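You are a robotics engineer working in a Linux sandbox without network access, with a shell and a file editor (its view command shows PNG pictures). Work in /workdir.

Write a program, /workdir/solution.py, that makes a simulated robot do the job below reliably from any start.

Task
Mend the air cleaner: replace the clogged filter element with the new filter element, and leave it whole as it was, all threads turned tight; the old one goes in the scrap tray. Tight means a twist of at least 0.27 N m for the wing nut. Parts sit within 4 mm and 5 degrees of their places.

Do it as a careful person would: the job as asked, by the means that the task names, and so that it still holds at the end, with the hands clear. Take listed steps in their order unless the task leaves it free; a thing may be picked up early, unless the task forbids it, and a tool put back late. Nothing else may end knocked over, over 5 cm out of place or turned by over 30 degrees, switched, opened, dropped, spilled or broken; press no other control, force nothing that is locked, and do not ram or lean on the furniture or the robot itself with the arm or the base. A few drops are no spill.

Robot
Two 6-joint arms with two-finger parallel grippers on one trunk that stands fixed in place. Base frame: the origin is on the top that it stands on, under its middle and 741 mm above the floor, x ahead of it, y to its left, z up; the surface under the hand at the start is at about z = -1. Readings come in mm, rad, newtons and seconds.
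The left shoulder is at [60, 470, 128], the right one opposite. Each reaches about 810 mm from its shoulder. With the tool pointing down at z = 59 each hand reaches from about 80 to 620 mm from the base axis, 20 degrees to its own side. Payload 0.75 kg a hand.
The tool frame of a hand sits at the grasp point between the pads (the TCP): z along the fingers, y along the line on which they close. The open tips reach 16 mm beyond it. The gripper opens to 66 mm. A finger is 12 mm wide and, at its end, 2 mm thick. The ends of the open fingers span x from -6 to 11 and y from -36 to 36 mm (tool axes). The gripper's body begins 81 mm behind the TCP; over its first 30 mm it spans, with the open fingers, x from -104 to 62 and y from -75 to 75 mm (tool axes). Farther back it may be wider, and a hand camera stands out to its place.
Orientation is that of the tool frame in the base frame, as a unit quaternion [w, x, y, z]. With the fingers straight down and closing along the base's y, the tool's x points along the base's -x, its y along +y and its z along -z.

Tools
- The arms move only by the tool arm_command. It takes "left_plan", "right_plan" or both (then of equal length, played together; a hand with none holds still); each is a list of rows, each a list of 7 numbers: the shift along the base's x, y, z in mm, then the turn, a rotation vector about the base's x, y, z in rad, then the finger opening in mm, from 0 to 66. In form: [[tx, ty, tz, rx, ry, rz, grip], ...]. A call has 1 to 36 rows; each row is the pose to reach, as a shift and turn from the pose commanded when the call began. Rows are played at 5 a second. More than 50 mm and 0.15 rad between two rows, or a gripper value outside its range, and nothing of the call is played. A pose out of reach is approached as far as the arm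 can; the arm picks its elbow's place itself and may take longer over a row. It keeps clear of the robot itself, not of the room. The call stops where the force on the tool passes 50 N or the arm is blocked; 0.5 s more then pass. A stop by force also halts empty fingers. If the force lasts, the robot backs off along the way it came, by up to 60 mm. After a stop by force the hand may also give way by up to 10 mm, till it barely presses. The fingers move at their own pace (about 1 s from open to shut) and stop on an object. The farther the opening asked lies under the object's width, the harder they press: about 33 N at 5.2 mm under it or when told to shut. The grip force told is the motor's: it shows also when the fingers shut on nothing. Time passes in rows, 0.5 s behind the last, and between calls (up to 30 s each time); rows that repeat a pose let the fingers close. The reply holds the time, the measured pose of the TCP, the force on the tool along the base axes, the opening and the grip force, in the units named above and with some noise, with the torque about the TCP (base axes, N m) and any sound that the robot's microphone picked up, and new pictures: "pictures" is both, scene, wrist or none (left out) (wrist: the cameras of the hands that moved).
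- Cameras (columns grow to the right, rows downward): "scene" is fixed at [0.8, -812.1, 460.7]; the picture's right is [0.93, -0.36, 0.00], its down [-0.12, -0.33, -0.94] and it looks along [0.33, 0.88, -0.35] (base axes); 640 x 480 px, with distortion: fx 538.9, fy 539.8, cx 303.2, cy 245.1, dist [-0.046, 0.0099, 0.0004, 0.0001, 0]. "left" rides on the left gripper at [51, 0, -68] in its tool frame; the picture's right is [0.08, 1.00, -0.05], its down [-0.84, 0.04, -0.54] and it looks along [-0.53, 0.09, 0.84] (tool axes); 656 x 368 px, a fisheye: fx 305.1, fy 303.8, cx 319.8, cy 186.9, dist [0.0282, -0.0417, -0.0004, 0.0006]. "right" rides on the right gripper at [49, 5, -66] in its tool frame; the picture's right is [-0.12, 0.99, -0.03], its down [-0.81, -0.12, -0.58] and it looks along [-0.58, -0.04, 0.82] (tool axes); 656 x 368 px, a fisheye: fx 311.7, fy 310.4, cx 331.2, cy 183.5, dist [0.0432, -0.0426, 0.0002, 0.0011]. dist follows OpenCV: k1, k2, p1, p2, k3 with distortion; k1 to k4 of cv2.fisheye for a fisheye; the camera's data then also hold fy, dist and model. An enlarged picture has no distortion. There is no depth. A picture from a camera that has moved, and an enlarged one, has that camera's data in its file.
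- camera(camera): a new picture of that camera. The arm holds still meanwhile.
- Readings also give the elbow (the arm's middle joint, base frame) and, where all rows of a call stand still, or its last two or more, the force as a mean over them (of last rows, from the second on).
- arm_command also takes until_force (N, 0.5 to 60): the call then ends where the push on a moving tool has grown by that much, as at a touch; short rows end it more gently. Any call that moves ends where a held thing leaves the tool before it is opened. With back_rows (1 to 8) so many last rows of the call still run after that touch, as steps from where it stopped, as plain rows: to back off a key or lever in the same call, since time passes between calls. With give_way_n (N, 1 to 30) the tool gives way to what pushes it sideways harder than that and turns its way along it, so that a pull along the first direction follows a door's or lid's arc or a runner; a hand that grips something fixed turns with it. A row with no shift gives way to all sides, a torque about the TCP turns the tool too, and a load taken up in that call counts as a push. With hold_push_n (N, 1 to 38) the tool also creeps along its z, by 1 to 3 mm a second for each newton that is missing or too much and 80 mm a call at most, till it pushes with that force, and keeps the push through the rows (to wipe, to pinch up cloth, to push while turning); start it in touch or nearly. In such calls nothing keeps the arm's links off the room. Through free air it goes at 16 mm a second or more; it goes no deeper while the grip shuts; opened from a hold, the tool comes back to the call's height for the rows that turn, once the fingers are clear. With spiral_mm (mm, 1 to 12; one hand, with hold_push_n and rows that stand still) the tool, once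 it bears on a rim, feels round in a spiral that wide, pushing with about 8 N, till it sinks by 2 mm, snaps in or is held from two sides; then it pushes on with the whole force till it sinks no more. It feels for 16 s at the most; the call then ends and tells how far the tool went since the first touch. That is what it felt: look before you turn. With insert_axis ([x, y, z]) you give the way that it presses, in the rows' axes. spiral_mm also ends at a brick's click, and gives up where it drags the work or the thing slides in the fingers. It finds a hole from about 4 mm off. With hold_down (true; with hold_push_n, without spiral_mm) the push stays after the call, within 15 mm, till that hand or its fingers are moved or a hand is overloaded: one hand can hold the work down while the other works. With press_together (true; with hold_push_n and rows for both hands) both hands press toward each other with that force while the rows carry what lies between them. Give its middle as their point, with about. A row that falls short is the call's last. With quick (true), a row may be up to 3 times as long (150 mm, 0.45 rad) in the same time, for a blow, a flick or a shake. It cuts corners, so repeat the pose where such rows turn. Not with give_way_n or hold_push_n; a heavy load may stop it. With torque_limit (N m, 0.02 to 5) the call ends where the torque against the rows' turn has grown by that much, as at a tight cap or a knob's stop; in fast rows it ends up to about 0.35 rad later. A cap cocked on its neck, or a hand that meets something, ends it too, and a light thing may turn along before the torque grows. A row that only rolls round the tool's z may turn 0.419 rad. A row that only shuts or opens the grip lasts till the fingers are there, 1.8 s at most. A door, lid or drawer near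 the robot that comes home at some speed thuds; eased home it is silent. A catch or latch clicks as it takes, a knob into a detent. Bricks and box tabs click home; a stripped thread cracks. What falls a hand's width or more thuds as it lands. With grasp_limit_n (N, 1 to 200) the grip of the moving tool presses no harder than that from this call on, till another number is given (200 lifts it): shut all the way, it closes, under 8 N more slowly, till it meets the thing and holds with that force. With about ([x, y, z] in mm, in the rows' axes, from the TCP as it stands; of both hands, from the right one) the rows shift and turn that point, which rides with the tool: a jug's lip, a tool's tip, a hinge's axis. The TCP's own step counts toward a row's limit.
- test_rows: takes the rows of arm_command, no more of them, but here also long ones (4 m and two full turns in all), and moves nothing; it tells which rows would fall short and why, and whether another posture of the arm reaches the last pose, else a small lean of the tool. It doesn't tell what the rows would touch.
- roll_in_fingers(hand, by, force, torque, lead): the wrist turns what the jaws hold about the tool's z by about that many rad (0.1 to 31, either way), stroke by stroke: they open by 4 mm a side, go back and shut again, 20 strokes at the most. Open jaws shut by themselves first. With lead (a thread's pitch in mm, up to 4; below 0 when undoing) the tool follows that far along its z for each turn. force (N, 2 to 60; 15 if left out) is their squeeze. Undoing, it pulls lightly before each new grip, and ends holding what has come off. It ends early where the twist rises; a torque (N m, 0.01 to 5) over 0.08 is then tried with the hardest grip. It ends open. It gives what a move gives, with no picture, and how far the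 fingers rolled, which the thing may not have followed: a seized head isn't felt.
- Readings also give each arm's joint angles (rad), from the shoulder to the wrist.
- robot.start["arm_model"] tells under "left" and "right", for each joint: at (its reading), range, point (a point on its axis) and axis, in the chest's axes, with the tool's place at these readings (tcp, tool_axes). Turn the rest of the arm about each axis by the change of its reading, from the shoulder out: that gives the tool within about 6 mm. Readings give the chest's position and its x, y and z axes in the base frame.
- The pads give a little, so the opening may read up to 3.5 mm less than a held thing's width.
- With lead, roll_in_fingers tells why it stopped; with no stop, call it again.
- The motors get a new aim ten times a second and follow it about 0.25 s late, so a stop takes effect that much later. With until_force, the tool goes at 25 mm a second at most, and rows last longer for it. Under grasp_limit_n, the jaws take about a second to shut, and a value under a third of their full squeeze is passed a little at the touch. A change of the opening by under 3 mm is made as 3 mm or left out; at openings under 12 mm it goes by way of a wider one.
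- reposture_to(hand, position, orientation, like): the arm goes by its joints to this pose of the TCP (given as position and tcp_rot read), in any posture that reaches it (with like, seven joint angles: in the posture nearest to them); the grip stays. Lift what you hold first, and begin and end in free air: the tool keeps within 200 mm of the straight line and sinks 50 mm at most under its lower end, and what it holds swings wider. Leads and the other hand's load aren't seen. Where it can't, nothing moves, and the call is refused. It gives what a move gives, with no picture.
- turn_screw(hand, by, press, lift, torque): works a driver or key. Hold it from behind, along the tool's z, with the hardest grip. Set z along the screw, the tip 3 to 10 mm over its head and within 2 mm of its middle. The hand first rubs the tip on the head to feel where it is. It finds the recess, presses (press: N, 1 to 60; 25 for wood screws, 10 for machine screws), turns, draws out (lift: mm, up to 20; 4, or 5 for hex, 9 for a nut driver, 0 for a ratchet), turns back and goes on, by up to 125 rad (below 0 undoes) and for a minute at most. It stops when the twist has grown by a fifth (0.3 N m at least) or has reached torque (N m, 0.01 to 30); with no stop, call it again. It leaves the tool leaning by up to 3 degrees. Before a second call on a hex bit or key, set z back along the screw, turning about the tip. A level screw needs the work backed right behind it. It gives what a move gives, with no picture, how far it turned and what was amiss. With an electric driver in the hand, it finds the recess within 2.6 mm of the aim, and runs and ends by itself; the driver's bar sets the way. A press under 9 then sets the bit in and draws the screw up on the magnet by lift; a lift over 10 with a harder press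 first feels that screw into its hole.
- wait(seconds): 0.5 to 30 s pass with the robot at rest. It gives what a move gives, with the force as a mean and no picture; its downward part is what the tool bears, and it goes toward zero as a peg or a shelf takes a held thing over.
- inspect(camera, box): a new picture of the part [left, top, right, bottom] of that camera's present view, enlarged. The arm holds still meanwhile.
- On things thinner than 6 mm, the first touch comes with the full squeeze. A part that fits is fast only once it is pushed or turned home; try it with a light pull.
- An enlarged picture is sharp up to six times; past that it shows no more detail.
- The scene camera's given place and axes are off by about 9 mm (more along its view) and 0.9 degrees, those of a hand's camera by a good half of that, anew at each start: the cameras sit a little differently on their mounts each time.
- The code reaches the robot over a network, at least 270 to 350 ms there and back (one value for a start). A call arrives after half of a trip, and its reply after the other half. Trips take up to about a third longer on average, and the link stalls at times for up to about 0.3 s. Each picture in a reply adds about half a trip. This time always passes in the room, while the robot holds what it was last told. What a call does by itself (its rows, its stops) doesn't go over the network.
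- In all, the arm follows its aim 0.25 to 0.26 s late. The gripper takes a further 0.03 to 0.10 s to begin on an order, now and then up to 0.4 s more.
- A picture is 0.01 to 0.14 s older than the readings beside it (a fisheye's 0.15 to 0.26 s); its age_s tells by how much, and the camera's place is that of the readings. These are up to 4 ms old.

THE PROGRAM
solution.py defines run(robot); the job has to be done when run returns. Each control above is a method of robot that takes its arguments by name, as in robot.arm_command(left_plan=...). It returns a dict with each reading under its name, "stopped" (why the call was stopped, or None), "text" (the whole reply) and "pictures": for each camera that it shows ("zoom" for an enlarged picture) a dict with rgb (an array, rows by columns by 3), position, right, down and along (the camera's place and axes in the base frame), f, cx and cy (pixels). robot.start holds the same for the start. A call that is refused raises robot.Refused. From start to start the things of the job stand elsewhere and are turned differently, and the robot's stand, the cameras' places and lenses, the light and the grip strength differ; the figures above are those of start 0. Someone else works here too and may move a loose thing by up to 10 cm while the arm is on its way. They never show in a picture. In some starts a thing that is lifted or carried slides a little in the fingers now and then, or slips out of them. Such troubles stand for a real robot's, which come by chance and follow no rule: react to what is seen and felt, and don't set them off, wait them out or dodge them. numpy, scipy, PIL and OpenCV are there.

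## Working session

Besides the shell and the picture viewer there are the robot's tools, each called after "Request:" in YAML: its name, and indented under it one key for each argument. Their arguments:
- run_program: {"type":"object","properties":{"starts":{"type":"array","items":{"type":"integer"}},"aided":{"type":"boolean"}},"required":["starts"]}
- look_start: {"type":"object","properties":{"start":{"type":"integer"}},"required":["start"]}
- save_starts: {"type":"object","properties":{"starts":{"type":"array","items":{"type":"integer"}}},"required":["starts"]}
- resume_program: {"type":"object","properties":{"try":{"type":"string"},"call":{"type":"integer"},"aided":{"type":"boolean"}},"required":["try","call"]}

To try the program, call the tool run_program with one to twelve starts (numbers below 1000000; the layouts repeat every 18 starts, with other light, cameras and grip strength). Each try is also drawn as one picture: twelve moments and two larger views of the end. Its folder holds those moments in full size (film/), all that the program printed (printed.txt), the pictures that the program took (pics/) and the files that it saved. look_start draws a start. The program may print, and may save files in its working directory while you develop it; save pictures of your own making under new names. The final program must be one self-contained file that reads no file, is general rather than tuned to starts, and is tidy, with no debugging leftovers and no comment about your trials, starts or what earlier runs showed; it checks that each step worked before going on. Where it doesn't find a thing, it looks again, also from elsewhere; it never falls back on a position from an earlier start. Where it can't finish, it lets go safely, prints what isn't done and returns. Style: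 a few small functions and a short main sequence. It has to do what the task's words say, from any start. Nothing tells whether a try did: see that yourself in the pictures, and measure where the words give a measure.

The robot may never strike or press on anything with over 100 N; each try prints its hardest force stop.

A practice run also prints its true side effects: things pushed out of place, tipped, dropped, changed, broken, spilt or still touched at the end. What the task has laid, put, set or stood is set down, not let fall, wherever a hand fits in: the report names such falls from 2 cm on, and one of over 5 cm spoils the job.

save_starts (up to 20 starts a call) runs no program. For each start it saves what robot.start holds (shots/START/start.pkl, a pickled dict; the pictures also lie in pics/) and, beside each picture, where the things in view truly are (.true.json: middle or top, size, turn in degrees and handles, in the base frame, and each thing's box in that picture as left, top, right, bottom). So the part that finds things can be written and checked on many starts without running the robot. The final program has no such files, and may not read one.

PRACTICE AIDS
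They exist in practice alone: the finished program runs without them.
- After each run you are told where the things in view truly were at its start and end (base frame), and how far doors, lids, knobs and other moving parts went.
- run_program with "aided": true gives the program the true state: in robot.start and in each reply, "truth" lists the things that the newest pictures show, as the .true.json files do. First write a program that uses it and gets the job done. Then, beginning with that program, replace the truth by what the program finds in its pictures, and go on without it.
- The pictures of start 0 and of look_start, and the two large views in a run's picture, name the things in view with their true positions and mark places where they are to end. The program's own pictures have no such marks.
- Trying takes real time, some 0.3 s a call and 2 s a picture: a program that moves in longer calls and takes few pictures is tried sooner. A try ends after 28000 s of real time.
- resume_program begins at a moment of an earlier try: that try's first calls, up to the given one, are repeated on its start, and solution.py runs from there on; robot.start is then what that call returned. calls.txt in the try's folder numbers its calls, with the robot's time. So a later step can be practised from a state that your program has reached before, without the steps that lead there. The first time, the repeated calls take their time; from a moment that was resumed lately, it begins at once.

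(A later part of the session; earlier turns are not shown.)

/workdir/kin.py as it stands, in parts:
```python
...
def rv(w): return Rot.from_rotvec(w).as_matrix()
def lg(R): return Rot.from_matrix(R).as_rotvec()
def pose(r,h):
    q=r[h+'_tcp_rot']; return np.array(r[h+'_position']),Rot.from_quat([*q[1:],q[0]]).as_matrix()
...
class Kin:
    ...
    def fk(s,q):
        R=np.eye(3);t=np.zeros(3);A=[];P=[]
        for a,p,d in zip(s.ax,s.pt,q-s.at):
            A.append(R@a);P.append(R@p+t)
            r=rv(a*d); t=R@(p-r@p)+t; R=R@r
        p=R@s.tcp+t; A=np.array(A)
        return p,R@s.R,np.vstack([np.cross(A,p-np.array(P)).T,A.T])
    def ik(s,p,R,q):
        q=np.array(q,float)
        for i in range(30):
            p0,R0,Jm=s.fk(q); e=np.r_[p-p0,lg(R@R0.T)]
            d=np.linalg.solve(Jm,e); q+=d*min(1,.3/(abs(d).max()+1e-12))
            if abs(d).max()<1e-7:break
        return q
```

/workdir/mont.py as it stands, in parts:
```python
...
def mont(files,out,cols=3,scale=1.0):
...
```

Request:
run_program:
  starts: [0,7]

```text
start 0: the program ran to its end; ended at 204 s after 150 calls; force stops 0; side effects: none; picture: runs/004_start0/film.png
truly, at the start (base frame, mm): new filter element middle [195.0, -300.0, 18.0], turned 165.0 degrees; air cleaner lid middle [359.0, -46.0, 116.0], turned -101.0 degrees; sealing washer middle [359.0, -46.0, 133.0], turned -101.0 degrees; wing nut middle [359.0, -46.0, 146.0], turned -101.0 degrees; clogged filter element middle [359.0, -46.0, 91.0], turned -101.0 degrees; scrap top [385.0, 304.0, 3.0], turned -114.0 degrees; scrap tray middle [385.0, 304.0, 16.0], turned -114.0 degrees; air cleaner leaflet middle [596.0, -249.0, 133.0], turned -103.0 degrees
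truly, at the end (base frame, mm): new filter element middle [195.0, -300.0, 18.0], turned 165.0 degrees; air cleaner lid middle [359.0, -46.0, 116.0], turned -101.0 degrees; sealing washer middle [359.0, -46.0, 133.0], turned -101.0 degrees; wing nut middle [359.0, -46.0, 146.0], turned -101.0 degrees; clogged filter element middle [359.0, -46.0, 91.0], turned -101.0 degrees; scrap top [385.0, 304.0, 3.0], turned -114.0 degrees; air cleaner leaflet middle [596.0, -249.0, 133.0], turned -103.0 degrees; scrap tray middle [385.0, 304.0, 16.0], turned -114.0 degrees
time: 1.7
left_position: [282.4, 70.9, 303.3]
left_tcp_rot: [-0.003, 0.0, 1.0, 0.007]
left_wrist_force: [-0.3, -0.1, -0.5]
left_moment: [0.0, -0.08, 0.03]
left_opening: 66.0
left_gripper_force: 0.2
left_joint angles: [1.063, 0.489, 0.0, 0.602, 0.0, 2.065, 1.061]
left_elbow: [154.0, 301.1, 365.0]
right_position: [429.8, -214.3, 249.4]
right_tcp_rot: [-0.001, -0.294, 0.956, 0.0]
right_wrist_force: [1.3, 1.2, 6.6]
right_moment: [-0.08, 0.28, 0.01]
right_opening: 66.0
right_gripper_force: 0.0
right_joint angles: [0.606, 0.339, 0.0, 1.038, 0.0, 1.766, 0.007]
right_elbow: [187.8, -381.0, 390.9]
chest position: [0.1, 0.0, 128.1]
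chest axes: [[1.0, 0.0, 0.0], [0.0, 1.0, 0.0], [0.0, 0.0, 1.0]]

start 7: the program ran to its end; ended at 206 s after 150 calls; force stops 0; side effects: none; picture: runs/004_start7/film.png
truly, at the start (base frame, mm): new filter element middle [373.0, -368.0, 22.0], turned -1.0 degrees; air cleaner lid middle [384.0, -88.0, 135.0], turned -91.0 degrees; sealing washer middle [384.0, -88.0, 154.0], turned -91.0 degrees; wing nut middle [384.0, -88.0, 170.0], turned 16.0 degrees; clogged filter element middle [384.0, -88.0, 105.0], turned -91.0 degrees; scrap top [372.0, 229.0, 4.0], turned -97.0 degrees; scrap tray middle [372.0, 229.0, 15.0], turned -97.0 degrees
truly, at the end (base frame, mm): new filter element middle [373.0, -368.0, 22.0], turned -1.0 degrees; air cleaner lid middle [384.0, -88.0, 135.0], turned -91.0 degrees; sealing washer middle [384.0, -88.0, 154.0], turned -91.0 degrees; wing nut middle [384.0, -88.0, 170.0], turned 16.0 degrees; clogged filter element middle [384.0, -88.0, 105.0], turned -91.0 degrees; scrap top [372.0, 229.0, 4.0], turned -97.0 degrees; air cleaner leaflet middle [695.0, -304.0, 130.0], turned -92.0 degrees; scrap tray middle [372.0, 229.0, 15.0], turned -97.0 degrees
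time: 1.5
left_position: [299.9, 470.1, 326.6]
left_tcp_rot: [-0.003, -0.001, 1.0, 0.003]
left_wrist_force: [-0.2, 1.2, -0.1]
left_moment: [-0.11, -0.07, -0.04]
left_opening: 66.0
left_gripper_force: 0.0
left_joint angles: [0.003, -0.337, 0.0, 1.585, -0.005, 1.902, 0.002]
left_elbow: [17.1, 469.9, 431.2]
right_position: [428.3, -216.0, 244.8]
right_tcp_rot: [-0.011, -0.294, 0.956, -0.004]
right_wrist_force: [-13.2, -7.9, -8.0]
right_moment: [-0.11, 0.27, 0.0]
right_opening: 66.0
right_gripper_force: 0.1
right_joint angles: [0.604, 0.344, 0.0, 1.047, -0.002, 1.775, 0.007]
right_elbow: [188.9, -381.0, 391.1]
chest position: [0.1, -0.1, 127.9]
chest axes: [[1.0, 0.0, 0.0], [0.0, 1.0, 0.0], [0.0, 0.0, 1.0]]
```

```bash
cd /workdir && python3 -c "import matplotlib; print(matplotlib.__version__)"; python3 -c "import torch" ; python3 -c "import sklearn"; python3 -c "import numba"; which gcc; cat > plot.py <<'EOF'
import cv2,numpy as np
COL=[(200,0,0),(0,0,220),(0,150,0),(200,0,200),(0,150,200),(100,100,100)]
def panel(series,title='',w=320,h=240,line=True):
    im=np.full((h,w,3),255,np.uint8)
    X=np.concatenate([np.array(s[0],float) for s in series]);Y=np.concatenate([np.array(s[1],float) for s in series])
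    x0,x1,y0,y1=X.min(),X.max()+1e-9,Y.min(),Y.max()+1e-9
    f=lambda x,y:(int(35+(x-x0)/(x1-x0)*(w-45)),int(h-20-(y-y0)/(y1-y0)*(h-40)))
    if y0<0<y1: cv2.line(im,f(x0,0),f(x1,0),(200,200,200))
    if x0<0<x1: cv2.line(im,f(0,y0),f(0,y1),(200,200,200))
    for s,c in zip(series,COL*9):
        P=[f(x,y) for x,y in zip(s[0],s[1])]
        for p in P: cv2.circle(im,p,2,c,-1)
        if line: cv2.polylines(im,[np.array(P)],False,c)
    for t,p in ((f'{y1:.3g}',(0,22)),(f'{y0:.3g}',(0,h-20)),(f'{x0:.3g}',(30,h-5)),(f'{x1:.3g}',(w-40,h-5)),(title,(60,12))): cv2.putText(im,t,p,0,0.4,(0,0,0))
    return im
def grid(ps,cols,out='/tmp/p.png'):
    ps=list(ps)
    while len(ps)%cols: ps.append(np.full_like(ps[0],255))
    cv2.imwrite(out,np.vstack([np.hstack(ps[i:i+cols]) for i in range(0,len(ps),cols)]))
EOF
python3 -c "
from kin import *; from plot import *
import pickle
DD=[pickle.load(open(f'runs/004_start{s}/D.pkl','rb')) for s in (0,7)]
ps=[]
for j in range(6):
    ps.append(panel([([1000*(d[2][j]-D[0][2][j]) for d in D[:57]],[1000*(d[3][j]-d[2][j]) for d in D[:57]]) for D in DD],f'sweep j{j}: q-qc vs qc'))
for j in range(6):
    ps.append(panel([([1000*(D[i][2][j]-D[i-1][3][j]) for i in range(len(D)) if D[i][0]=='rand'],[1000*(D[i+k][3][j]-D[i][2][j]) for i in range(len(D)) if D[i][0]=='rand']) for D in DD for k in (0,1)],f'rand j{j}: err vs qc-qprev',line=False))
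grid(ps,6)
for D in DD:
    print(np.array([1000*(d[3]-d[2]) for d in D if d[0]=='dither']).round(1))
"
```

```text
[[ 1.1 19.2  7.7  0.3 -2.9 -0.4]
 [ 1.3 28.1 -3.6 -1.   6.7  3. ]
 [-0.3 16.3 17.4  1.2 -4.5 -3.4]
 [-1.5 20.8  6.1  3.  -0.4 -1.1]
 [-3.3 21.8 10.  -0.2 -0.9  0.9]
 [ 0.2 23.1  8.8 -0.7 -2.6 -0.8]
 [ 1.6 27.5  3.3  0.5 -0.7 -0.8]
 [ 2.  20.2  9.4 -1.9 -3.3 -2.3]
 [ 1.2 26.8  9.8 -3.3  1.6  0.1]
 [-0.5 20.9 11.6 -0.4 -1.9  2.1]
 [ 1.6 19.8  7.2 -2.1 -2.1  0.1]
 [-1.  19.5  3.8 -1.5  1.5  0.4]]
[[-4.3 20.9  4.9  3.2  1.5 -1.5]
 [-0.4 19.7  5.3 -1.6 -2.1 -2.7]
 [ 1.  26.6  0.5 -2.5  3.3  1.6]
 [ 1.3 29.  -0.9 -2.9  6.5 -1.3]
 [-0.4 22.3  5.3 -0.8  1.2 -2.6]
 [-0.  19.7  8.  -0.  -2.7  1. ]
 [ 1.1 25.2  8.5 -0.1 -5.5  2.4]
 [ 1.5 22.2 13.3 -3.3 -0.3 -3.1]
 [ 4.6 22.3  7.5 -2.5  4.1  3.5]
 [ 0.7 19.7  0.4  1.1  1.6 -0.2]
 [-1.  23.4  7.2  3.  -3.   1. ]
 [ 2.  23.5  6.3 -1.   3.3 -1. ]]Traceback (most recent call last):
  File "<string>", line 1, in <module>
    import matplotlib; print(matplotlib.__version__)
    ^^^^^^^^^^^^^^^^^
ModuleNotFoundError: No module named 'matplotlib'
Traceback (most recent call last):
  File "<string>", line 1, in <module>
    import torch
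ModuleNotFoundError: No module named 'torch'
Traceback (most recent call last):
  File "<string>", line 1, in <module>
    import sklearn
ModuleNotFoundError: No module named 'sklearn'
Traceback (most recent call last):
  File "<string>", line 1, in <module>
    import numba
ModuleNotFoundError: No module named 'numba'
which: no gcc in (/usr/local/sbin:/usr/local/bin:/usr/sbin:/usr/bin:/sbin:/bin)
```

View /tmp/p.png

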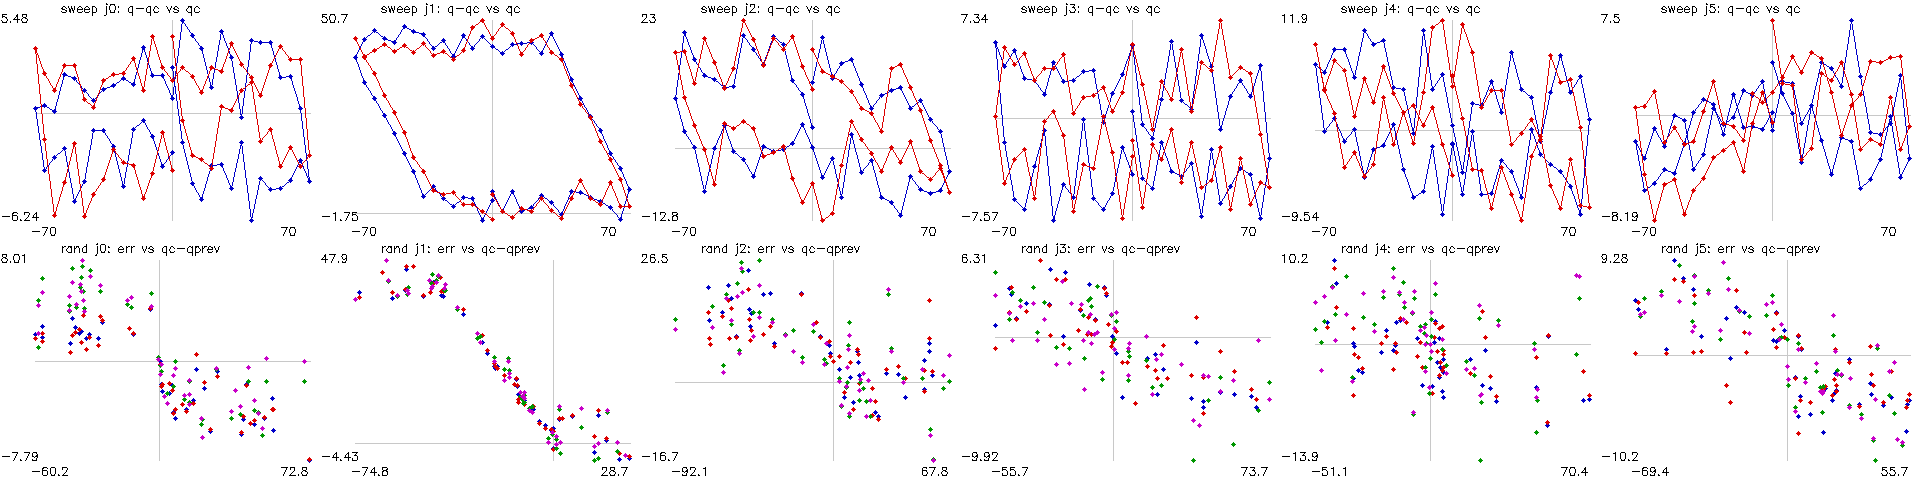

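```bash
cd /workdir
cat > cam.py <<'EOF'
import numpy as np, cv2
def axes(p):
    u,_,v=np.linalg.svd(np.array([p['right'],p['down'],p['along']]).T); return u@v
def Kmat(p): return np.array([[p['f'],0,p['cx']],[0,p.get('fy',p['f']),p['cy']],[0,0,1.]])
def proj_c(p,X):
    X=np.atleast_2d(X).astype(float)
    if p.get('model')=='fisheye':
        r=np.hypot(X[:,0],X[:,1])+1e-12; t=np.arctan2(r,X[:,2]); k=p['dist']
        xy=X[:,:2]*(t*(1+k[0]*t**2+k[1]*t**4+k[2]*t**6+k[3]*t**8)/r)[:,None]
    elif p.get('model')=='radial':
        return cv2.projectPoints(X,np.zeros(3),np.zeros(3),Kmat(p),np.array(p['dist']))[0][:,0]
    else: xy=X[:,:2]/X[:,2:]
    return xy*[p['f'],p.get('fy',p['f'])]+[p['cx'],p['cy']]
def proj(p,X): return proj_c(p,(np.atleast_2d(X)-p['position'])@axes(p))
def rays_c(p,uv):
    uv=np.array(uv,float).reshape(-1,1,2)
    if p.get('model')=='fisheye': xy=cv2.fisheye.undistortPoints(uv,Kmat(p),np.array(p['dist']))[:,0]
    else: xy=cv2.undistortPoints(uv,Kmat(p),np.array(p.get('dist',[0.]*5)))[:,0]
    d=np.c_[xy,np.ones(len(xy))]; return d/np.linalg.norm(d,axis=1)[:,None]
EOF
cat > solution.py <<'EOF'
import sys; sys.path.insert(0,'/workdir')
import numpy as np, cv2, pickle, time, os
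from kin import *
from cam import *
DOWN=np.diag([-1.,1,-1])
def Rz(a): return rv([0,0,a])
SH={'left':np.array([60,470,0.]),'right':np.array([60,-470,0.])}
def run(robot):
    T={t['name']:t for t in robot.start['truth']}; lid=T['air cleaner lid']; c=np.array([*lid['centre'][:2],lid['foot_top_z'][0]]); rad=lid['size'][0]/2
    h=min(SH,key=lambda h:np.linalg.norm(c-SH[h])); o='left' if h=='right' else 'right'; sg=1 if h=='right' else -1
    K=Kin(robot.start,h); D=[]; V=[]
    def rep(h,p,R):
        qq=Rot.from_matrix(R).as_quat()
        return robot.reposture_to(hand=h,position=list(map(float,p)),orientation=[qq[3],*qq[:3]],like=[0.7,0.3,0,1,0,1.6,0])
    rep(o,[300,sg*470,300],DOWN)
    def go(qs,tag,g=66):
        nonlocal qc
        p0,R0,_=K.fk(qc); rows=[]
        for q in qs:
            p1,R1,_=K.fk(q); rows.append([*(p1-p0),*lg(R1@R0.T),g])
        r=robot.arm_command(**{h+'_plan':rows}); qc=np.array(qs[-1])
        if r['stopped'] or 'reach' in r['text']: print(r['text'])
        qm=K.ik(*pose(r,h),qc)
        D.append((tag,r['time'],qc.copy(),qm,np.array(r[h+'_joint angles'])[J],r[h+'_wrist_force'],r[h+'_moment']))
        return r
    yaw=np.arctan2(*(c-SH[h])[1::-1])
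    for rr,z in ((220,130),(330,130),(330,300),(490,250)):
        p=SH[h]+[rr*np.cos(yaw),rr*np.sin(yaw),z];R=Rz(yaw)@DOWN
        r=rep(h,p,R); qc=K.ik(p,R,np.array(r[h+'_joint angles'])[J])
        for s in [-1]*8+[1]*8: go([qc+s*0.015*np.array([.3,1,-1,.5,1,1])],f'sweep {rr} {z}')
    for i in range(10): go([qc+[1e-5,0,0,0,0,0]],'tiny')
    for i in range(25): go([qc+[1e-3,0,0,0,0,0]],'one')
    for i in range(15): go([qc+[0,0,0,0,0,.1]],'roll')
    rng=np.random.default_rng(1)
    def shot(r,tag):
        w=robot.camera(camera=h)['pictures'][h]
        a=np.linspace(0,6.3,30); uv=proj(w,c+np.c_[np.cos(a),np.sin(a),0*a]*(rad+18))
        box=[max(0,uv[:,0].min()),max(0,uv[:,1].min()),min(656,uv[:,0].max()),min(368,uv[:,1].max())]
        if box[3]-box[1]<30: return
        z=robot.inspect(camera=h,box=[int(b) for b in box])['pictures']['zoom']
        V.append((tag,r,w,z))
    for i in range(9):
        rr=np.linalg.norm((c-SH[h])[:2]); tilt=rng.uniform(0,.35) if i else max(0,(rr-490)/200)
        p=SH[h]+Rz(yaw+(rng.uniform(-.08,.08) if i else 0))@[min(rr+(rng.uniform(-80,10) if i else 0),490+190*tilt),0,c[2]+(rng.uniform(105,150) if i else 105)]
        R=Rz(yaw)@rv([rng.uniform(-.2,.2) if i else 0,-tilt,0])@DOWN
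        r=rep(h,p,R); qc=K.ik(p,R,np.array(r[h+'_joint angles'])[J]); shot(r,i)
        for a in ([1.3,1.3,-1.3,-1.3,-1.3,-1.3,1.3,1.3] if i==0 else [1.3*(-1)**i]*2):
            shot(go([qc+[0,0,0,0,0,a*k/10] for k in range(1,11)],'r'),i)
        if i==0:
            for j in range(5):
                for s in (-1,-1,1,1,1,-1) if j not in (1,2) else (-1,-1,-1,1,1,1):
                    shot(go([qc+np.eye(6)[j]*s*.03],'b'),f'b{j}')
            for g in (66,40,15):
                r=go([qc],'g',g); V.append((f'g{g}',r,None,robot.inspect(camera=h,box=[170,20,490,300])['pictures']['zoom']))
    pickle.dump((robot.start,h,D,V),open('D.pkl','wb'))
EOF
```

```text
(no output)
```

Request:
run_program:
  starts: [0,9,10,6]
  aided: true

```text
start 0: the program ran to its end; ended at 309 s after 314 calls; force stops 0; side effects: none; picture: runs/005_start0/film.png
truly, at the start (base frame, mm): new filter element middle [195.0, -300.0, 18.0], turned 165.0 degrees; air cleaner lid middle [359.0, -46.0, 116.0], turned -101.0 degrees; sealing washer middle [359.0, -46.0, 133.0], turned -101.0 degrees; wing nut middle [359.0, -46.0, 146.0], turned -101.0 degrees; clogged filter element middle [359.0, -46.0, 91.0], turned -101.0 degrees; scrap top [385.0, 304.0, 3.0], turned -114.0 degrees; scrap tray middle [385.0, 304.0, 16.0], turned -114.0 degrees; air cleaner leaflet middle [596.0, -249.0, 133.0], turned -103.0 degrees
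truly, at the end (base frame, mm): new filter element middle [195.0, -300.0, 18.0], turned 165.0 degrees; air cleaner lid middle [359.0, -46.0, 116.0], turned -101.0 degrees; sealing washer middle [359.0, -46.0, 133.0], turned -101.0 degrees; wing nut middle [359.0, -46.0, 146.0], turned -101.0 degrees; clogged filter element middle [359.0, -46.0, 91.0], turned -101.0 degrees; scrap top [385.0, 304.0, 3.0], turned -114.0 degrees; air cleaner leaflet middle [596.0, -249.0, 133.0], turned -103.0 degrees; scrap tray middle [385.0, 304.0, 16.0], turned -114.0 degrees

start 9: the program ran to its end; ended at 340 s after 314 calls; force stops 0; side effects: none; picture: runs/005_start9/film.png
truly, at the start (base frame, mm): new filter element middle [359.0, -443.0, 22.0], turned -131.0 degrees; air cleaner lid middle [359.0, 12.0, 134.0], turned -78.0 degrees; sealing washer middle [359.0, 12.0, 153.0], turned -78.0 degrees; wing nut middle [359.0, 12.0, 169.0], turned -78.0 degrees; clogged filter element middle [359.0, 12.0, 105.0], turned -78.0 degrees; scrap top [274.0, 328.0, 4.0], turned -81.0 degrees; scrap tray middle [274.0, 328.0, 16.0], turned -81.0 degrees
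truly, at the end (base frame, mm): new filter element middle [359.0, -443.0, 22.0], turned -131.0 degrees; air cleaner lid middle [359.0, 12.0, 134.0], turned -78.0 degrees; sealing washer middle [359.0, 12.0, 153.0], turned -78.0 degrees; wing nut middle [359.0, 12.0, 169.0], turned -78.0 degrees; clogged filter element middle [359.0, 12.0, 105.0], turned -78.0 degrees; scrap top [274.0, 328.0, 4.0], turned -81.0 degrees; scrap tray middle [274.0, 328.0, 16.0], turned -81.0 degrees; air cleaner leaflet middle [674.0, -129.0, 128.0], turned -96.0 degrees

start 10: the program ran to its end; ended at 329 s after 314 calls; force stops 0; side effects: none; picture: runs/005_start10/film.png
truly, at the start (base frame, mm): new filter element middle [227.0, -280.0, 20.0], turned -167.0 degrees; air cleaner lid middle [277.0, -77.0, 129.0], turned -83.0 degrees; sealing washer middle [277.0, -77.0, 148.0], turned -83.0 degrees; wing nut middle [277.0, -77.0, 164.0], turned 50.0 degrees; clogged filter element middle [277.0, -77.0, 101.0], turned -83.0 degrees; scrap top [214.0, 250.0, 2.0], turned -84.0 degrees; air cleaner leaflet middle [535.0, -262.0, 133.0], turned -87.0 degrees; scrap tray middle [214.0, 250.0, 15.0], turned -84.0 degrees
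truly, at the end (base frame, mm): new filter element middle [227.0, -280.0, 20.0], turned -167.0 degrees; air cleaner lid middle [277.0, -77.0, 129.0], turned -83.0 degrees; sealing washer middle [277.0, -77.0, 148.0], turned -83.0 degrees; wing nut middle [277.0, -77.0, 164.0], turned 50.0 degrees; clogged filter element middle [277.0, -77.0, 101.0], turned -83.0 degrees; scrap top [214.0, 250.0, 2.0], turned -84.0 degrees; air cleaner leaflet middle [535.0, -262.0, 133.0], turned -87.0 degrees; scrap tray middle [214.0, 250.0, 15.0], turned -84.0 degrees

start 6: the program ran to its end; ended at 312 s after 314 calls; force stops 0; side effects: none; picture: runs/005_start6/film.png
truly, at the start (base frame, mm): new filter element middle [313.0, -379.0, 15.0], turned -151.0 degrees; air cleaner lid middle [351.0, 28.0, 112.0], turned -95.0 degrees; sealing washer middle [351.0, 28.0, 129.0], turned -95.0 degrees; wing nut middle [351.0, 28.0, 143.0], turned 126.0 degrees; clogged filter element middle [351.0, 28.0, 87.0], turned -95.0 degrees; scrap top [340.0, 348.0, -1.0], turned -99.0 degrees; scrap tray middle [340.0, 348.0, 12.0], turned -99.0 degrees; air cleaner leaflet middle [616.0, -149.0, 120.0], turned -88.0 degrees
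truly, at the end (base frame, mm): new filter element middle [313.0, -379.0, 15.0], turned -151.0 degrees; air cleaner lid middle [351.0, 28.0, 112.0], turned -95.0 degrees; sealing washer middle [351.0, 28.0, 129.0], turned -95.0 degrees; wing nut middle [351.0, 28.0, 143.0], turned 126.0 degrees; clogged filter element middle [351.0, 28.0, 87.0], turned -95.0 degrees; scrap top [340.0, 348.0, -1.0], turned -99.0 degrees; scrap tray middle [340.0, 348.0, 12.0], turned -99.0 degrees; air cleaner leaflet middle [616.0, -149.0, 120.0], turned -88.0 degrees
```

```bash
cd /workdir && df -h . | tail -1 && du -sh runs && python3 -c "
from kin import *; from plot import *
import pickle, mont
ims=[]
for s in (0,9,10,6):
    st,h,D,V=pickle.load(open(f'runs/005_start{s}/D.pkl','rb'))
    print(s,h)
    for t in dict.fromkeys(d[0] for d in D if 'sweep' in d[0]):
        e=np.array([1000*(d[3]-d[2]) for d in D if d[0]==t]); a=e[4:8].mean(0);b=e[12:16].mean(0)
        print(' ',t,'mid',((a+b)/2).round(),'half',((a-b)/2).round())
    if s==0:
        K=Kin(st,h)
        for t in ('tiny','one','roll'):
            print(t); print(np.array([K.fk(d[3])[0]-K.fk(d[2])[0] for d in D if d[0]==t]).T.round(1))
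    ims+=[v[3]['rgb'][...,::-1] for v in V if v[0] in ('g66','g15')]+[V[k][3]['rgb'][...,::-1] for k in (0,2,-1)]
print([i.shape for i in ims[:5]])
mont.mont(ims,'/tmp/m.jpg',5,.55)
"
```

```text
/dev/vda        252G  2.2G   80G   3% /
775M	runs
0 right
  sweep 220 130 mid [-0.  6.  9. -1. -1.  0.] half [ 2. 12. -7.  4.  3.  2.]
  sweep 330 130 mid [ 0. 15.  6. -1. -0.  0.] half [ 2. 16. -8.  5.  4.  2.]
  sweep 330 300 mid [-3. 17.  3. -1.  1. -2.] half [ 1. 15. -8.  4.  4.  2.]
  sweep 490 250 mid [ 0. 25.  8.  0. -0.  2.] half [  4.  22. -10.   2.   7.   4.]
tiny
[[ 1.9  1.9  1.9  1.9  1.9  1.9  1.9  1.9  1.9  2. ]
 [-1.2 -1.3 -1.3 -1.3 -1.3 -1.3 -1.3 -1.3 -1.3 -1.3]
 [-6.4 -6.4 -6.4 -6.4 -6.4 -6.4 -6.4 -6.4 -6.4 -6.4]]
one
[[ 1.9  1.4  1.7  2.1  2.5  2.1  2.5  1.9  2.3  1.8  2.   2.3  1.7  2.1  1.7  2.1  1.6  2.   0.7  1.1  0.6  1.   1.4  1.4  1.8]
 [-1.2 -0.6 -0.9 -1.2 -1.5 -1.2 -1.4 -1.2 -1.5 -1.1 -1.2 -1.4 -0.8 -1.1 -1.  -1.2 -0.8 -1.1 -0.2 -0.4 -0.6 -0.9 -1.2 -0.3 -0.6]
 [-6.7 -6.3 -6.3 -6.3 -6.3 -6.5 -6.5 -6.5 -6.5 -6.5 -6.5 -6.5 -6.5 -6.5 -6.4 -6.4 -6.7 -6.7 -6.6 -6.6 -6.6 -6.6 -6.6 -6.6 -6.6]]
roll
[[ 1.8  1.7  1.   1.3  1.3  0.8  1.1  0.8  0.7  0.7  0.5  0.8  0.9  0.7  0.9]
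 [ 0.   0.8  1.   0.6  0.6  0.8  0.6  0.6  0.5  0.5  0.8  0.6  0.7  0.9  0.8]
 [-7.1 -7.8 -7.7 -7.6 -7.6 -7.6 -7.5 -7.3 -7.3 -7.3 -7.3 -7.3 -7.3 -7.3 -7.3]]
9 left
  sweep 220 130 mid [-1.  7.  6. -0.  2. -1.] half [  3.  14. -10.   1.   3.   5.]
  sweep 330 130 mid [ 1. 17.  4. -1.  1.  2.] half [ 2. 15. -8.  3.  5.  3.]
  sweep 330 300 mid [ 1. 14.  9. -1. -3.  1.] half [ 4. 14. -7.  2.  2.  6.]
  sweep 490 250 mid [-2. 24.  5.  1.  1. -4.] half [ 4. 20. -5.  4.  2.  4.]
10 right
  sweep 220 130 mid [-2.  9.  6.  0. -2. -2.] half [ 3. 13. -8.  4.  4.  3.]
  sweep 330 130 mid [-0. 14.  7. -0. -1. -0.] half [  4.  17. -10.   3.   6.   5.]
  sweep 330 300 mid [-1. 13.  7. -1.  0.  1.] half [ 3. 17. -9.  3.  4.  4.]
  sweep 490 250 mid [ 1. 28.  2. -2.  3.  2.] half [ 2. 22. -7.  4.  4.  3.]
6 left
  sweep 220 130 mid [-1.  8.  6.  1.  2. -2.] half [ 2. 11. -8.  4.  5.  4.]
  sweep 330 130 mid [-0. 14.  8. -0. -1. -0.] half [  2.  16. -10.   4.   7.   3.]
  sweep 330 300 mid [ 1. 14.  7. -2.  0.  2.] half [ 4. 16. -9.  2.  5.  7.]
  sweep 490 250 mid [ 1. 24.  9. -2. -2.  1.] half [ 3. 21. -9.  3.  7.  5.]
[(656, 656, 3), (656, 656, 3), (656, 656, 3), (656, 656, 3), (656, 656, 3)]
```

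View /tmp/m.jpg

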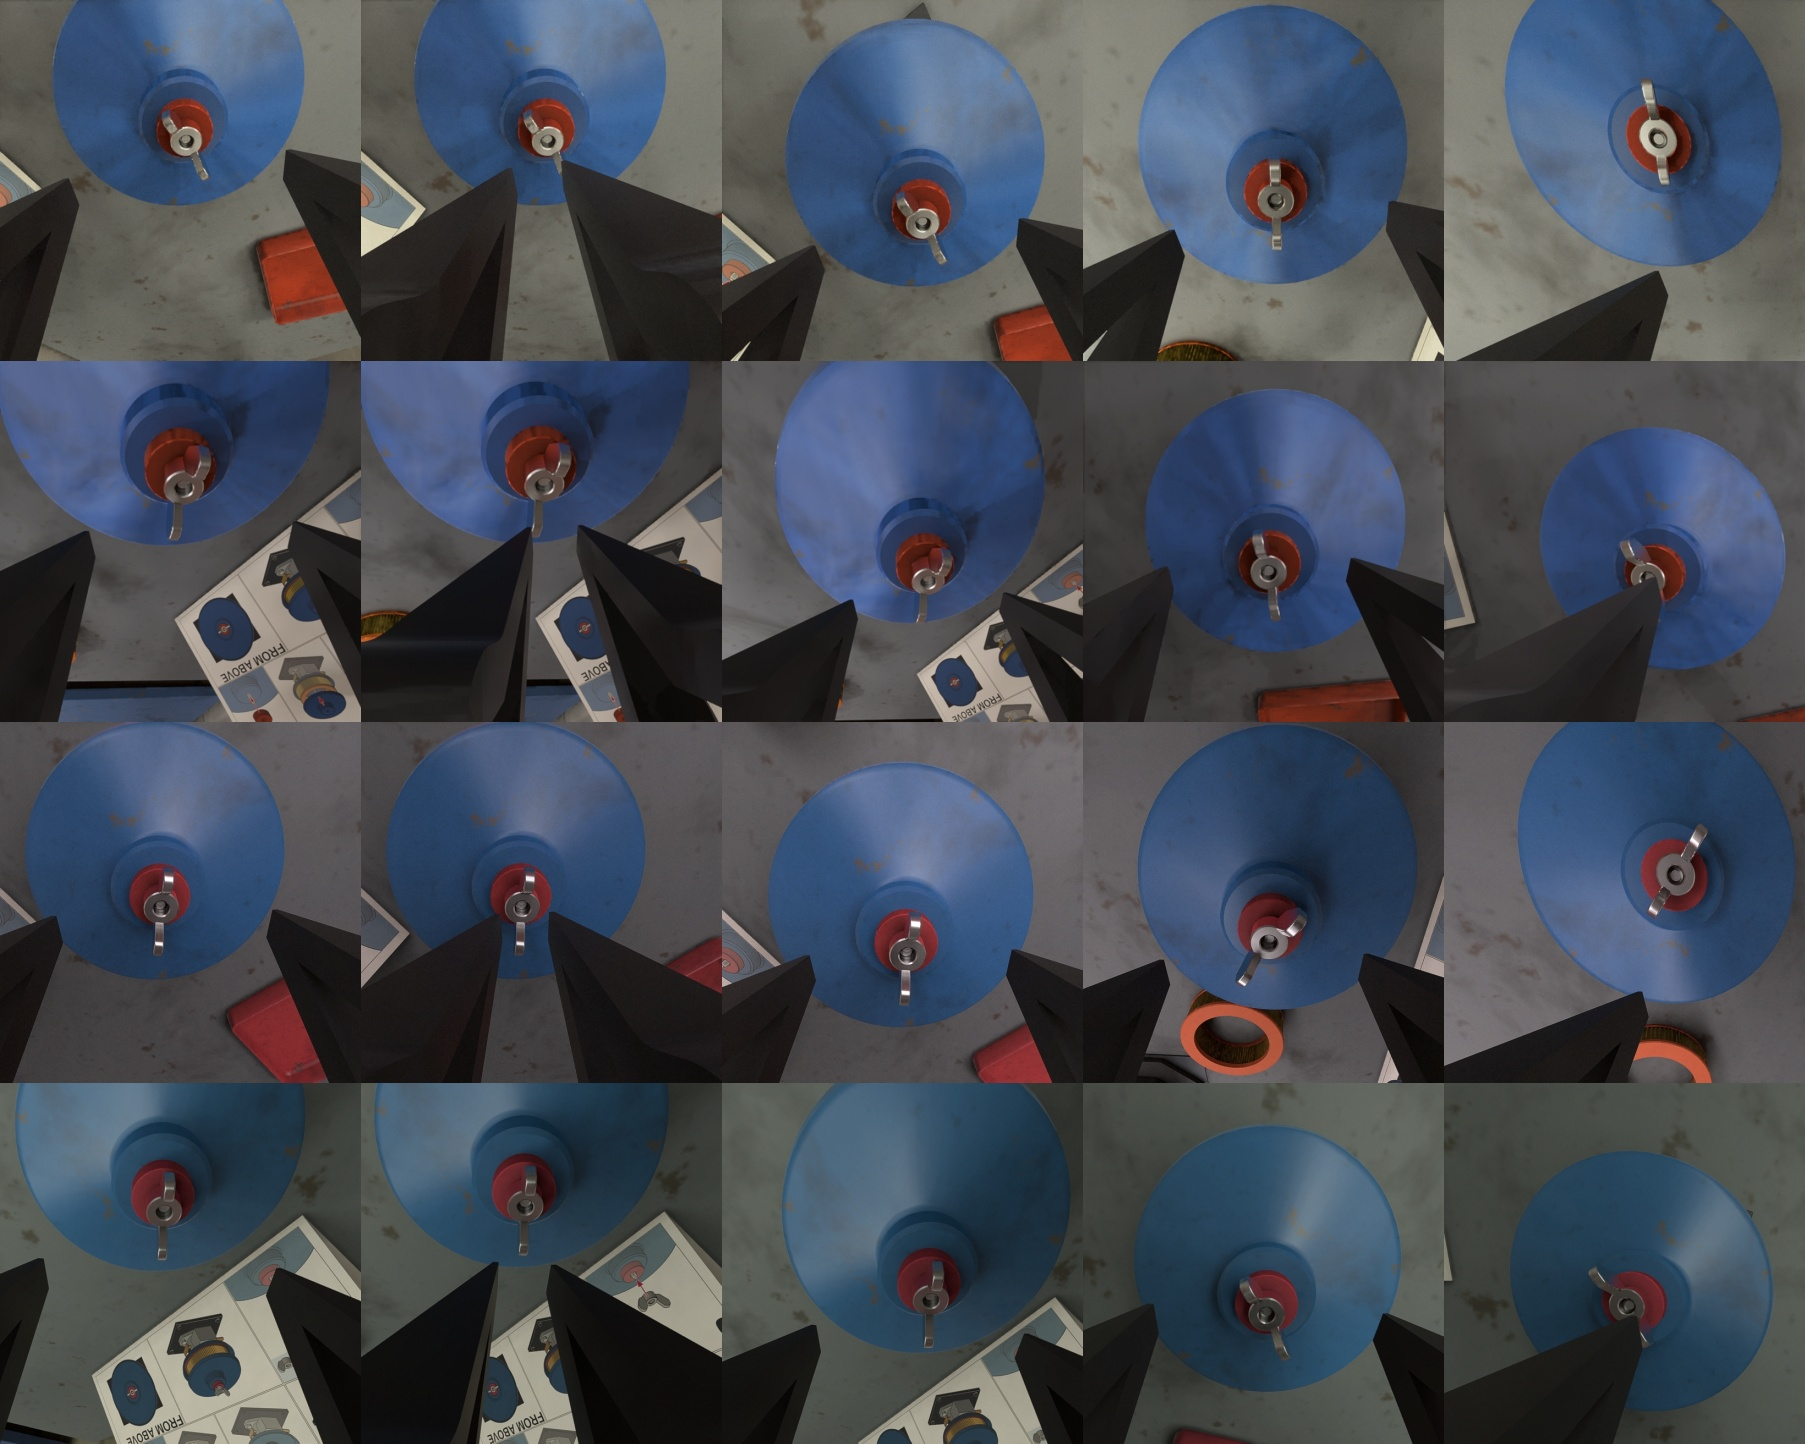

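```bash
cd /workdir
cat > fit0.py <<'EOF'
from kin import *; from cam import *
import pickle, mont
from scipy.optimize import least_squares
from scipy.ndimage import map_coordinates, gaussian_filter1d
def blue(rgb):
    f=cv2.GaussianBlur(rgb.astype(np.float32),(0,0),.8); return (f[...,2]-f[...,0])/(f[...,2]+f[...,0]+30)
A=np.linspace(0,2*np.pi,180,endpoint=False); U=np.c_[np.cos(A),np.sin(A),0*A]
def circ(x,r,z=0): return x[:3]+(U*r+[0,0,z])@rv([x[3],x[4],0]).T
def fitlid(p,r,z0):
    b=blue(p['rgb']); m=(b>.12).astype(np.uint8); n,l,st,_=cv2.connectedComponentsWithStats(m); m=(l==1+st[1:,4].argmax()).astype(np.uint8)
    c=max(cv2.findContours(m,0,1)[0],key=len)[:,0]; c=c[(c.min(1)>1)&(c.max(1)<654)]
    d=rays_c(p,c)@axes(p).T
    def res(x):
        P=p['position']+d*((x[2]-p['position'][2])/d[:,2])[:,None]; return np.linalg.norm(P[:,:2]-x[:2],axis=1)-r
    P=p['position']+d*((z0-p['position'][2])/d[:,2])[:,None]
    x=np.r_[least_squares(res,P.mean(0),loss='cauchy').x,0,0]
    for w in (15,6,3):
        uv=proj(p,circ(x,r)); t=np.roll(uv,-1,0)-np.roll(uv,1,0); nn=np.c_[t[:,1],-t[:,0]]; nn/=np.linalg.norm(nn,axis=1)[:,None]; nn*=np.sign(((uv-uv.mean(0))*nn).sum(1))[:,None]
        s=np.arange(-w-2,w+2.1,.25); S=uv[:,None]+nn[:,None]*s[None,:,None]
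        v=map_coordinates(b,[S[...,1],S[...,0]],order=1,mode='nearest'); g=-gaussian_filter1d(v,3,axis=1,order=1)*4
        k=g.argmax(1); ok=(g.max(1)>.02)&(abs(s[k])<w)&(uv.min(1)>3)&(uv.max(1)<652); E=uv+nn*s[k][:,None]
        f=lambda x:((proj(p,circ(x,r))-E)*nn).sum(1)[ok]
        x=least_squares(f,x,loss='cauchy',f_scale=w/6,x_scale=[1,1,1,.01,.01]).x
    return x,np.median(abs(f(x))),ok.mean()
if __name__=='__main__':
  for s in (0,9,10,6):
    st,h,D,V=pickle.load(open(f'runs/005_start{s}/D.pkl','rb'))
    lid={t['name']:t for t in st['truth']}['air cleaner lid']; c=np.array([*lid['centre'][:2],lid['foot_top_z'][0]]); out=[]
    for i,(tag,r,w,z) in enumerate(V):
        if w is None: continue
        x,e,ok=fitlid(z,lid['size'][0]/2,c[2]); out.append((tag,r,{k:v for k,v in z.items() if k!='rgb'},x,e,ok))
        if s==0 and (i<9 or i>38) and i%2==0: print(tag,np.array(r[h+'_joint angles'])[J],x[:3]-c,np.degrees(x[3:]),round(e,2),round(ok,2))
    pickle.dump((st,h,c,out),open(f'/tmp/fit{s}.pkl','wb'))
EOF
python3 fit0.py; cat > fit1.py <<'EOF'
from kin import *; from cam import *
import pickle
from scipy.optimize import least_squares
for s in (0,9,10,6):
    st,h,c,out=pickle.load(open(f'/tmp/fit{s}.pkl','rb')); K=Kin(st,h); O=[]
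    for tag,r,z,x,e,ok in out:
        if ok<.6 or e>.3: continue
        p,R=pose(r,h); q=K.ik(p,R,np.array(r[h+'_joint angles'])[J])
        _,_,Jm=K.fk(q)
        O.append((q,R.T@(x[:3]-p),R.T@rv([x[3],x[4],0])[:,2],R.T@(z['position']-p),tag,Jm,R))
    def res(y,full=False):
        o=[]
        for q,pc,n,cp,tag,Jm,R in O:
            Jg=Jm[2]+np.cross(Jm[3:].T,R@[-10,0,-110])[:,2]
            dq=np.r_[y[:5],0]-np.r_[0,y[14:18]*Jg[1:5]/[500,300,50,50],0]
            p,R,_=K.fk(q+dq); M=rv(y[8:11])
            o.append(np.r_[p+R@(cp+y[5:8]+M@(pc-cp)*(1+y[18]))-c-y[11:14],np.degrees((R@M@n)[:2])])
        o=np.array(o)
        return o if full else np.r_[(o/.3).ravel(),y/np.r_[[.03]*5,[4]*3,[.01]*3,[.5]*3,[.03]*4,.003]]
    y=least_squares(res,np.zeros(19),loss='soft_l1').x; o=res(y,True)
    print(s,h,len(O),'off',np.degrees(y[:5]),'cam',y[5:8],np.degrees(y[8:11]),'c',y[11:14],'flex',np.degrees(y[14:18]),y[18],'rms',o.std(0))
    if s==10:
        for k,e in zip(O,o): print(k[4],e.round(1),end=' ')
        print()
EOF
python3 fit1.py
```

```text
0 [ 0.96  0.53  0.95 -0.    1.57  0.  ] [-0.56  5.54  5.73] [ 2.2  -3.05] 0.33 0.96
0 [0.96 0.52 0.97 0.   1.55 2.6 ] [2.09 7.92 6.05] [ 0.46 -2.2 ] 0.04 0.96
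0 [0.96 0.52 0.97 0.   1.55 0.  ] [-0.23  5.34  5.81] [ 2.21 -3.08] 0.35 0.95
0 [ 0.96  0.52  0.96 -0.    1.56 -2.59] [2.89 6.85 5.85] [ 0.42 -1.99] 0.03 0.97
0 [ 0.96  0.52  0.97  0.    1.56 -0.01] [-0.59  5.57  5.59] [ 2.25 -3.06] 0.37 0.95
1 [ 1.07  0.25  1.23 -0.09  1.54  0.11] [-8.75  0.5   1.44] [ 26.4  -31.89] 0.49 0.54
1 [ 1.07  0.24  1.24 -0.1   1.52 -2.48] [3.86 8.07 6.61] [ 4.59 -1.97] 0.21 0.62
2 [ 1.09  0.33  1.14 -0.2   1.56  1.42] [-0.88 10.64  8.04] [ 1.01 -4.13] 0.4 0.68
3 [ 1.    0.24  1.29 -0.09  1.4   0.05] [-5.47  0.45 10.75] [ 5.36 -5.85] 0.39 0.62
3 [ 1.    0.24  1.29 -0.09  1.4  -2.55] [3.51 8.43 7.8 ] [ 0.35 -2.25] 0.11 0.78
4 [ 0.94  0.3   1.24 -0.09  1.46  1.27] [-3.04  8.97  8.76] [-0.62 -5.89] 0.48 0.68
5 [ 0.84  0.3   1.18  0.21  1.46 -0.11] [2.78 1.03 7.05] [ 5.33 -1.24] 0.73 0.74
5 [ 0.84  0.3   1.18  0.21  1.47 -2.71] [7.93 5.9  6.48] [0.4  1.13] 0.35 0.76
6 [0.87 0.23 1.4  0.21 1.32 1.18] [0.16 5.22 7.7 ] [ 3.11 -4.88] 0.76 0.77
7 [ 0.87  0.38  1.03  0.06  1.57 -0.07] [2.37 3.59 6.65] [ 4.15 -1.15] 0.52 0.79
7 [ 0.87  0.38  1.03  0.06  1.57 -2.67] [4.73 7.18 5.16] [ 0.22 -2.02] 0.1 1.0
8 [ 0.95  0.26  1.33 -0.18  1.28  1.31] [-3.45  8.6   9.75] [-1.31 -3.73] 0.23 0.56
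0 right 19 off [-1.13  0.14  0.25  1.46  1.28] cam [-2.31 -0.36  3.25] [0.08 0.22 0.38] c [-0.18 -0.23  0.03] flex [ 0.07 -0.04 -0.16  0.2 ] -0.008084104036653343 rms [0.25 0.66 0.52 0.5  1.17]
9 left 49 off [ 0.77 -0.59  0.29 -1.94 -0.29] cam [5.4  0.13 4.01] [ 0.43 -0.13  2.62] c [ 0.08 -0.11  0.38] flex [ 0.35 -0.1   0.91  0.93] -0.008867285676194759 rms [0.41 0.19 0.15 0.46 0.36]
10 right 45 off [-1.56  0.1  -0.06  2.82  1.43] cam [-3.24  0.14 11.64] [ 0.12 -0.31  1.42] c [0.01 0.05 0.03] flex [ 0.15 -0.12  0.67  0.75] -0.0111851361222841 rms [0.2  0.3  0.21 0.21 0.3 ]
0 [-0.   0.1  0.1 -0.1 -0.1] 0 [ 0.1 -0.1  0.1  0.4  0. ] 0 [ 0.2 -0.1 -0.   0.3  0.1] 0 [ 0.1 -0.4  0.3  0.4  0. ] 0 [-0.  -0.2 -0.  -0.1 -0.1] 0 [ 0.  -0.  -0.   0.  -0.1] 0 [ 0.1 -0.2  0.1  0.  -0. ] 0 [-0.1  0.  -0.1 -0.  -0.1] 0 [ 0.  -0.3 -0.  -0.  -0.1] b0 [ 0.   0.1 -0.3  0.  -0. ] b0 [ 0.1  0.  -0.1  0.1 -0. ] b0 [-0.1  0.1  0.   0.1 -0. ] b0 [ 0.  -0.3  0.  -0.  -0.1] b0 [-0.   0.   0.  -0.1 -0.1] b0 [-0.  -0.1 -0.1  0.  -0.1] b1 [ 0.1 -0.2  0.3  0.   0. ] b1 [-0.6 -1.4 -0.4 -0.5 -1.6] b1 [ 0.1 -0.   0.1  0.   0. ] b2 [ 0.1  0.  -0.2  0.1  0.1] b2 [ 0.   0.  -0.2 -0.   0.1] b2 [-0.1  0.1 -0.2 -0.1  0. ] b2 [-0.1 -0.1 -0.1  0.   0.1] b2 [ 0.1  0.1 -0.1  0.   0.1] b2 [0.1 0.1 0.1 0.  0.1] b3 [-0.1  0.  -0.2  0.   0. ] b3 [0.1 0.  0.2 0.1 0. ] b3 [ 0.1  0.2 -0.   0.1 -0. ] b3 [-0.   0.2  0.1  0.   0. ] b3 [ 0.1 -0.   0.3 -0.   0.1] b3 [-0.1  0.2 -0.   0.   0. ] b4 [ 0.2  0.  -0.1 -0.   0. ] b4 [-0.2  0.1 -0.   0.   0. ] b4 [0.1 0.2 0.  0.  0. ] b4 [-0.1  0.1  0.   0.1  0. ] b4 [-0.  -0.   0.1  0.  -0. ] b4 [ 0.1  0.1  0.  -0.   0.1] 1 [-0.1 -0.2 -0.4 -0.2 -0.7] 2 [-0.4  0.8  0.6 -0.2  0.8] 3 [ 0.3 -0.   0.1  0.4 -0.1] 4 [ 0.2 -0.2  0.  -0.1 -0.2] 5 [-0.1  0.4 -0.3 -0.   0.3] 6 [ 0.1  0.7 -0.2 -0.2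  0.3] 7 [-0.1  0.  -0.3  0.2  0.2] 8 [-0.9 -0.5  0.6 -0.8  0. ] 8 [-0.1  0.   0.3 -0.3 -0.3] 
6 left 48 off [ 0.28 -1.31  1.68  0.38 -2.17] cam [-1.56 -4.63 12.42] [ 0.2  -0.04 -1.81] c [ 0.43 -2.14  0.1 ] flex [ 0.64 -0.42  0.46  0.56] -0.009882349095444649 rms [0.37 0.45 0.24 0.47 0.53]
numpy/_core/fromnumeric.py:3860: RuntimeWarning: Mean of empty slice.
  return _methods._mean(a, axis=axis, dtype=dtype,
numpy/_core/_methods.py:144: RuntimeWarning: invalid value encountered in scalar divide
  ret = ret.dtype.type(ret / rcount)
```

```bash
cd /workdir
cat > solution.py <<'EOF'
import sys; sys.path.insert(0,'/workdir')
import numpy as np, cv2, pickle, time, os
from kin import *
from cam import *
DOWN=np.diag([-1.,1,-1])
def Rz(a): return rv([0,0,a])
SH={'left':np.array([60,470,0.]),'right':np.array([60,-470,0.])}
def run(robot):
    T={t['name']:t for t in robot.start['truth']}; lid=T['air cleaner lid']; c=np.array([*lid['centre'][:2],0])
    V=[]
    def rep(h,p,R,like):
        qq=Rot.from_matrix(R).as_quat()
        return robot.reposture_to(hand=h,position=list(map(float,p)),orientation=[qq[3],*qq[:3]],like=like)
    def shot(r,X,rad,tag,h='left'):
        w=robot.camera(camera=h)['pictures'][h]; u,v=proj(w,X)[0]; k=rad/np.linalg.norm(X-w['position'])*w['f']
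        V.append((tag,r,w,robot.inspect(camera=h,box=[int(u-k),int(v-k),int(u+k),int(v+k)])['pictures']['zoom']))
    yaw=np.arctan2(*(c-SH['left'])[1::-1])
    R=Rz(yaw)@rv([0,-np.pi/2,0])@Rz(np.pi/2)@DOWN
    al=R@np.array([-.55,0,.83])
    for z in (260,165,122,85,165):
        r=rep('left',c+[0,0,z]-al*210-R@[50,0,-67],R,[1,0,0,2,0,-.5,-1.5])
        if z==260: continue
        shot(r,c+[0,0,115],85,'all'); shot(r,c+[0,0,150],37,'nut')
    yr=np.arctan2(al[1],al[0])
    for a in (np.pi/2,np.pi):
        r=rep('right',c+[0,0,225],Rz(yr+a)@DOWN,[1,.3,0,1,0,1.6,0])
        shot(r,c+[0,0,225],45,'finger')
        r=robot.arm_command(right_plan=[[0,0,0,0,0,0,15]])
    pickle.dump((robot.start,V),open('D.pkl','wb'))
EOF
```

```text
(no output)
```

Request:
run_program:
  starts: [10]
  aided: true

```text
start 10: the program ran to its end; ended at 26 s after 29 calls; force stops 0; side effects: none; picture: runs/006_start10/film.png
truly, at the start (base frame, mm): new filter element middle [227.0, -280.0, 20.0], turned -167.0 degrees; air cleaner lid middle [277.0, -77.0, 129.0], turned -83.0 degrees; sealing washer middle [277.0, -77.0, 148.0], turned -83.0 degrees; wing nut middle [277.0, -77.0, 164.0], turned 50.0 degrees; clogged filter element middle [277.0, -77.0, 101.0], turned -83.0 degrees; scrap top [214.0, 250.0, 2.0], turned -84.0 degrees; air cleaner leaflet middle [535.0, -262.0, 133.0], turned -87.0 degrees; scrap tray middle [214.0, 250.0, 15.0], turned -84.0 degrees
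truly, at the end (base frame, mm): new filter element middle [227.0, -280.0, 20.0], turned -167.0 degrees; air cleaner lid middle [277.0, -77.0, 129.0], turned -83.0 degrees; sealing washer middle [277.0, -77.0, 148.0], turned -83.0 degrees; wing nut middle [277.0, -77.0, 164.0], turned 50.0 degrees; clogged filter element middle [277.0, -77.0, 101.0], turned -83.0 degrees; scrap top [214.0, 250.0, 2.0], turned -84.0 degrees; scrap tray middle [214.0, 250.0, 15.0], turned -84.0 degrees; air cleaner leaflet middle [535.0, -262.0, 133.0], turned -87.0 degrees
```

```bash
cd /workdir && python3 -c "
import pickle,mont
st,V=pickle.load(open('runs/006_start10/D.pkl','rb'))
mont.mont([V[k][3]['rgb'][...,::-1] for k in (0,1,2,4,8,9)],'/tmp/m.jpg',3,1)
"
```

```text
(no output)
```

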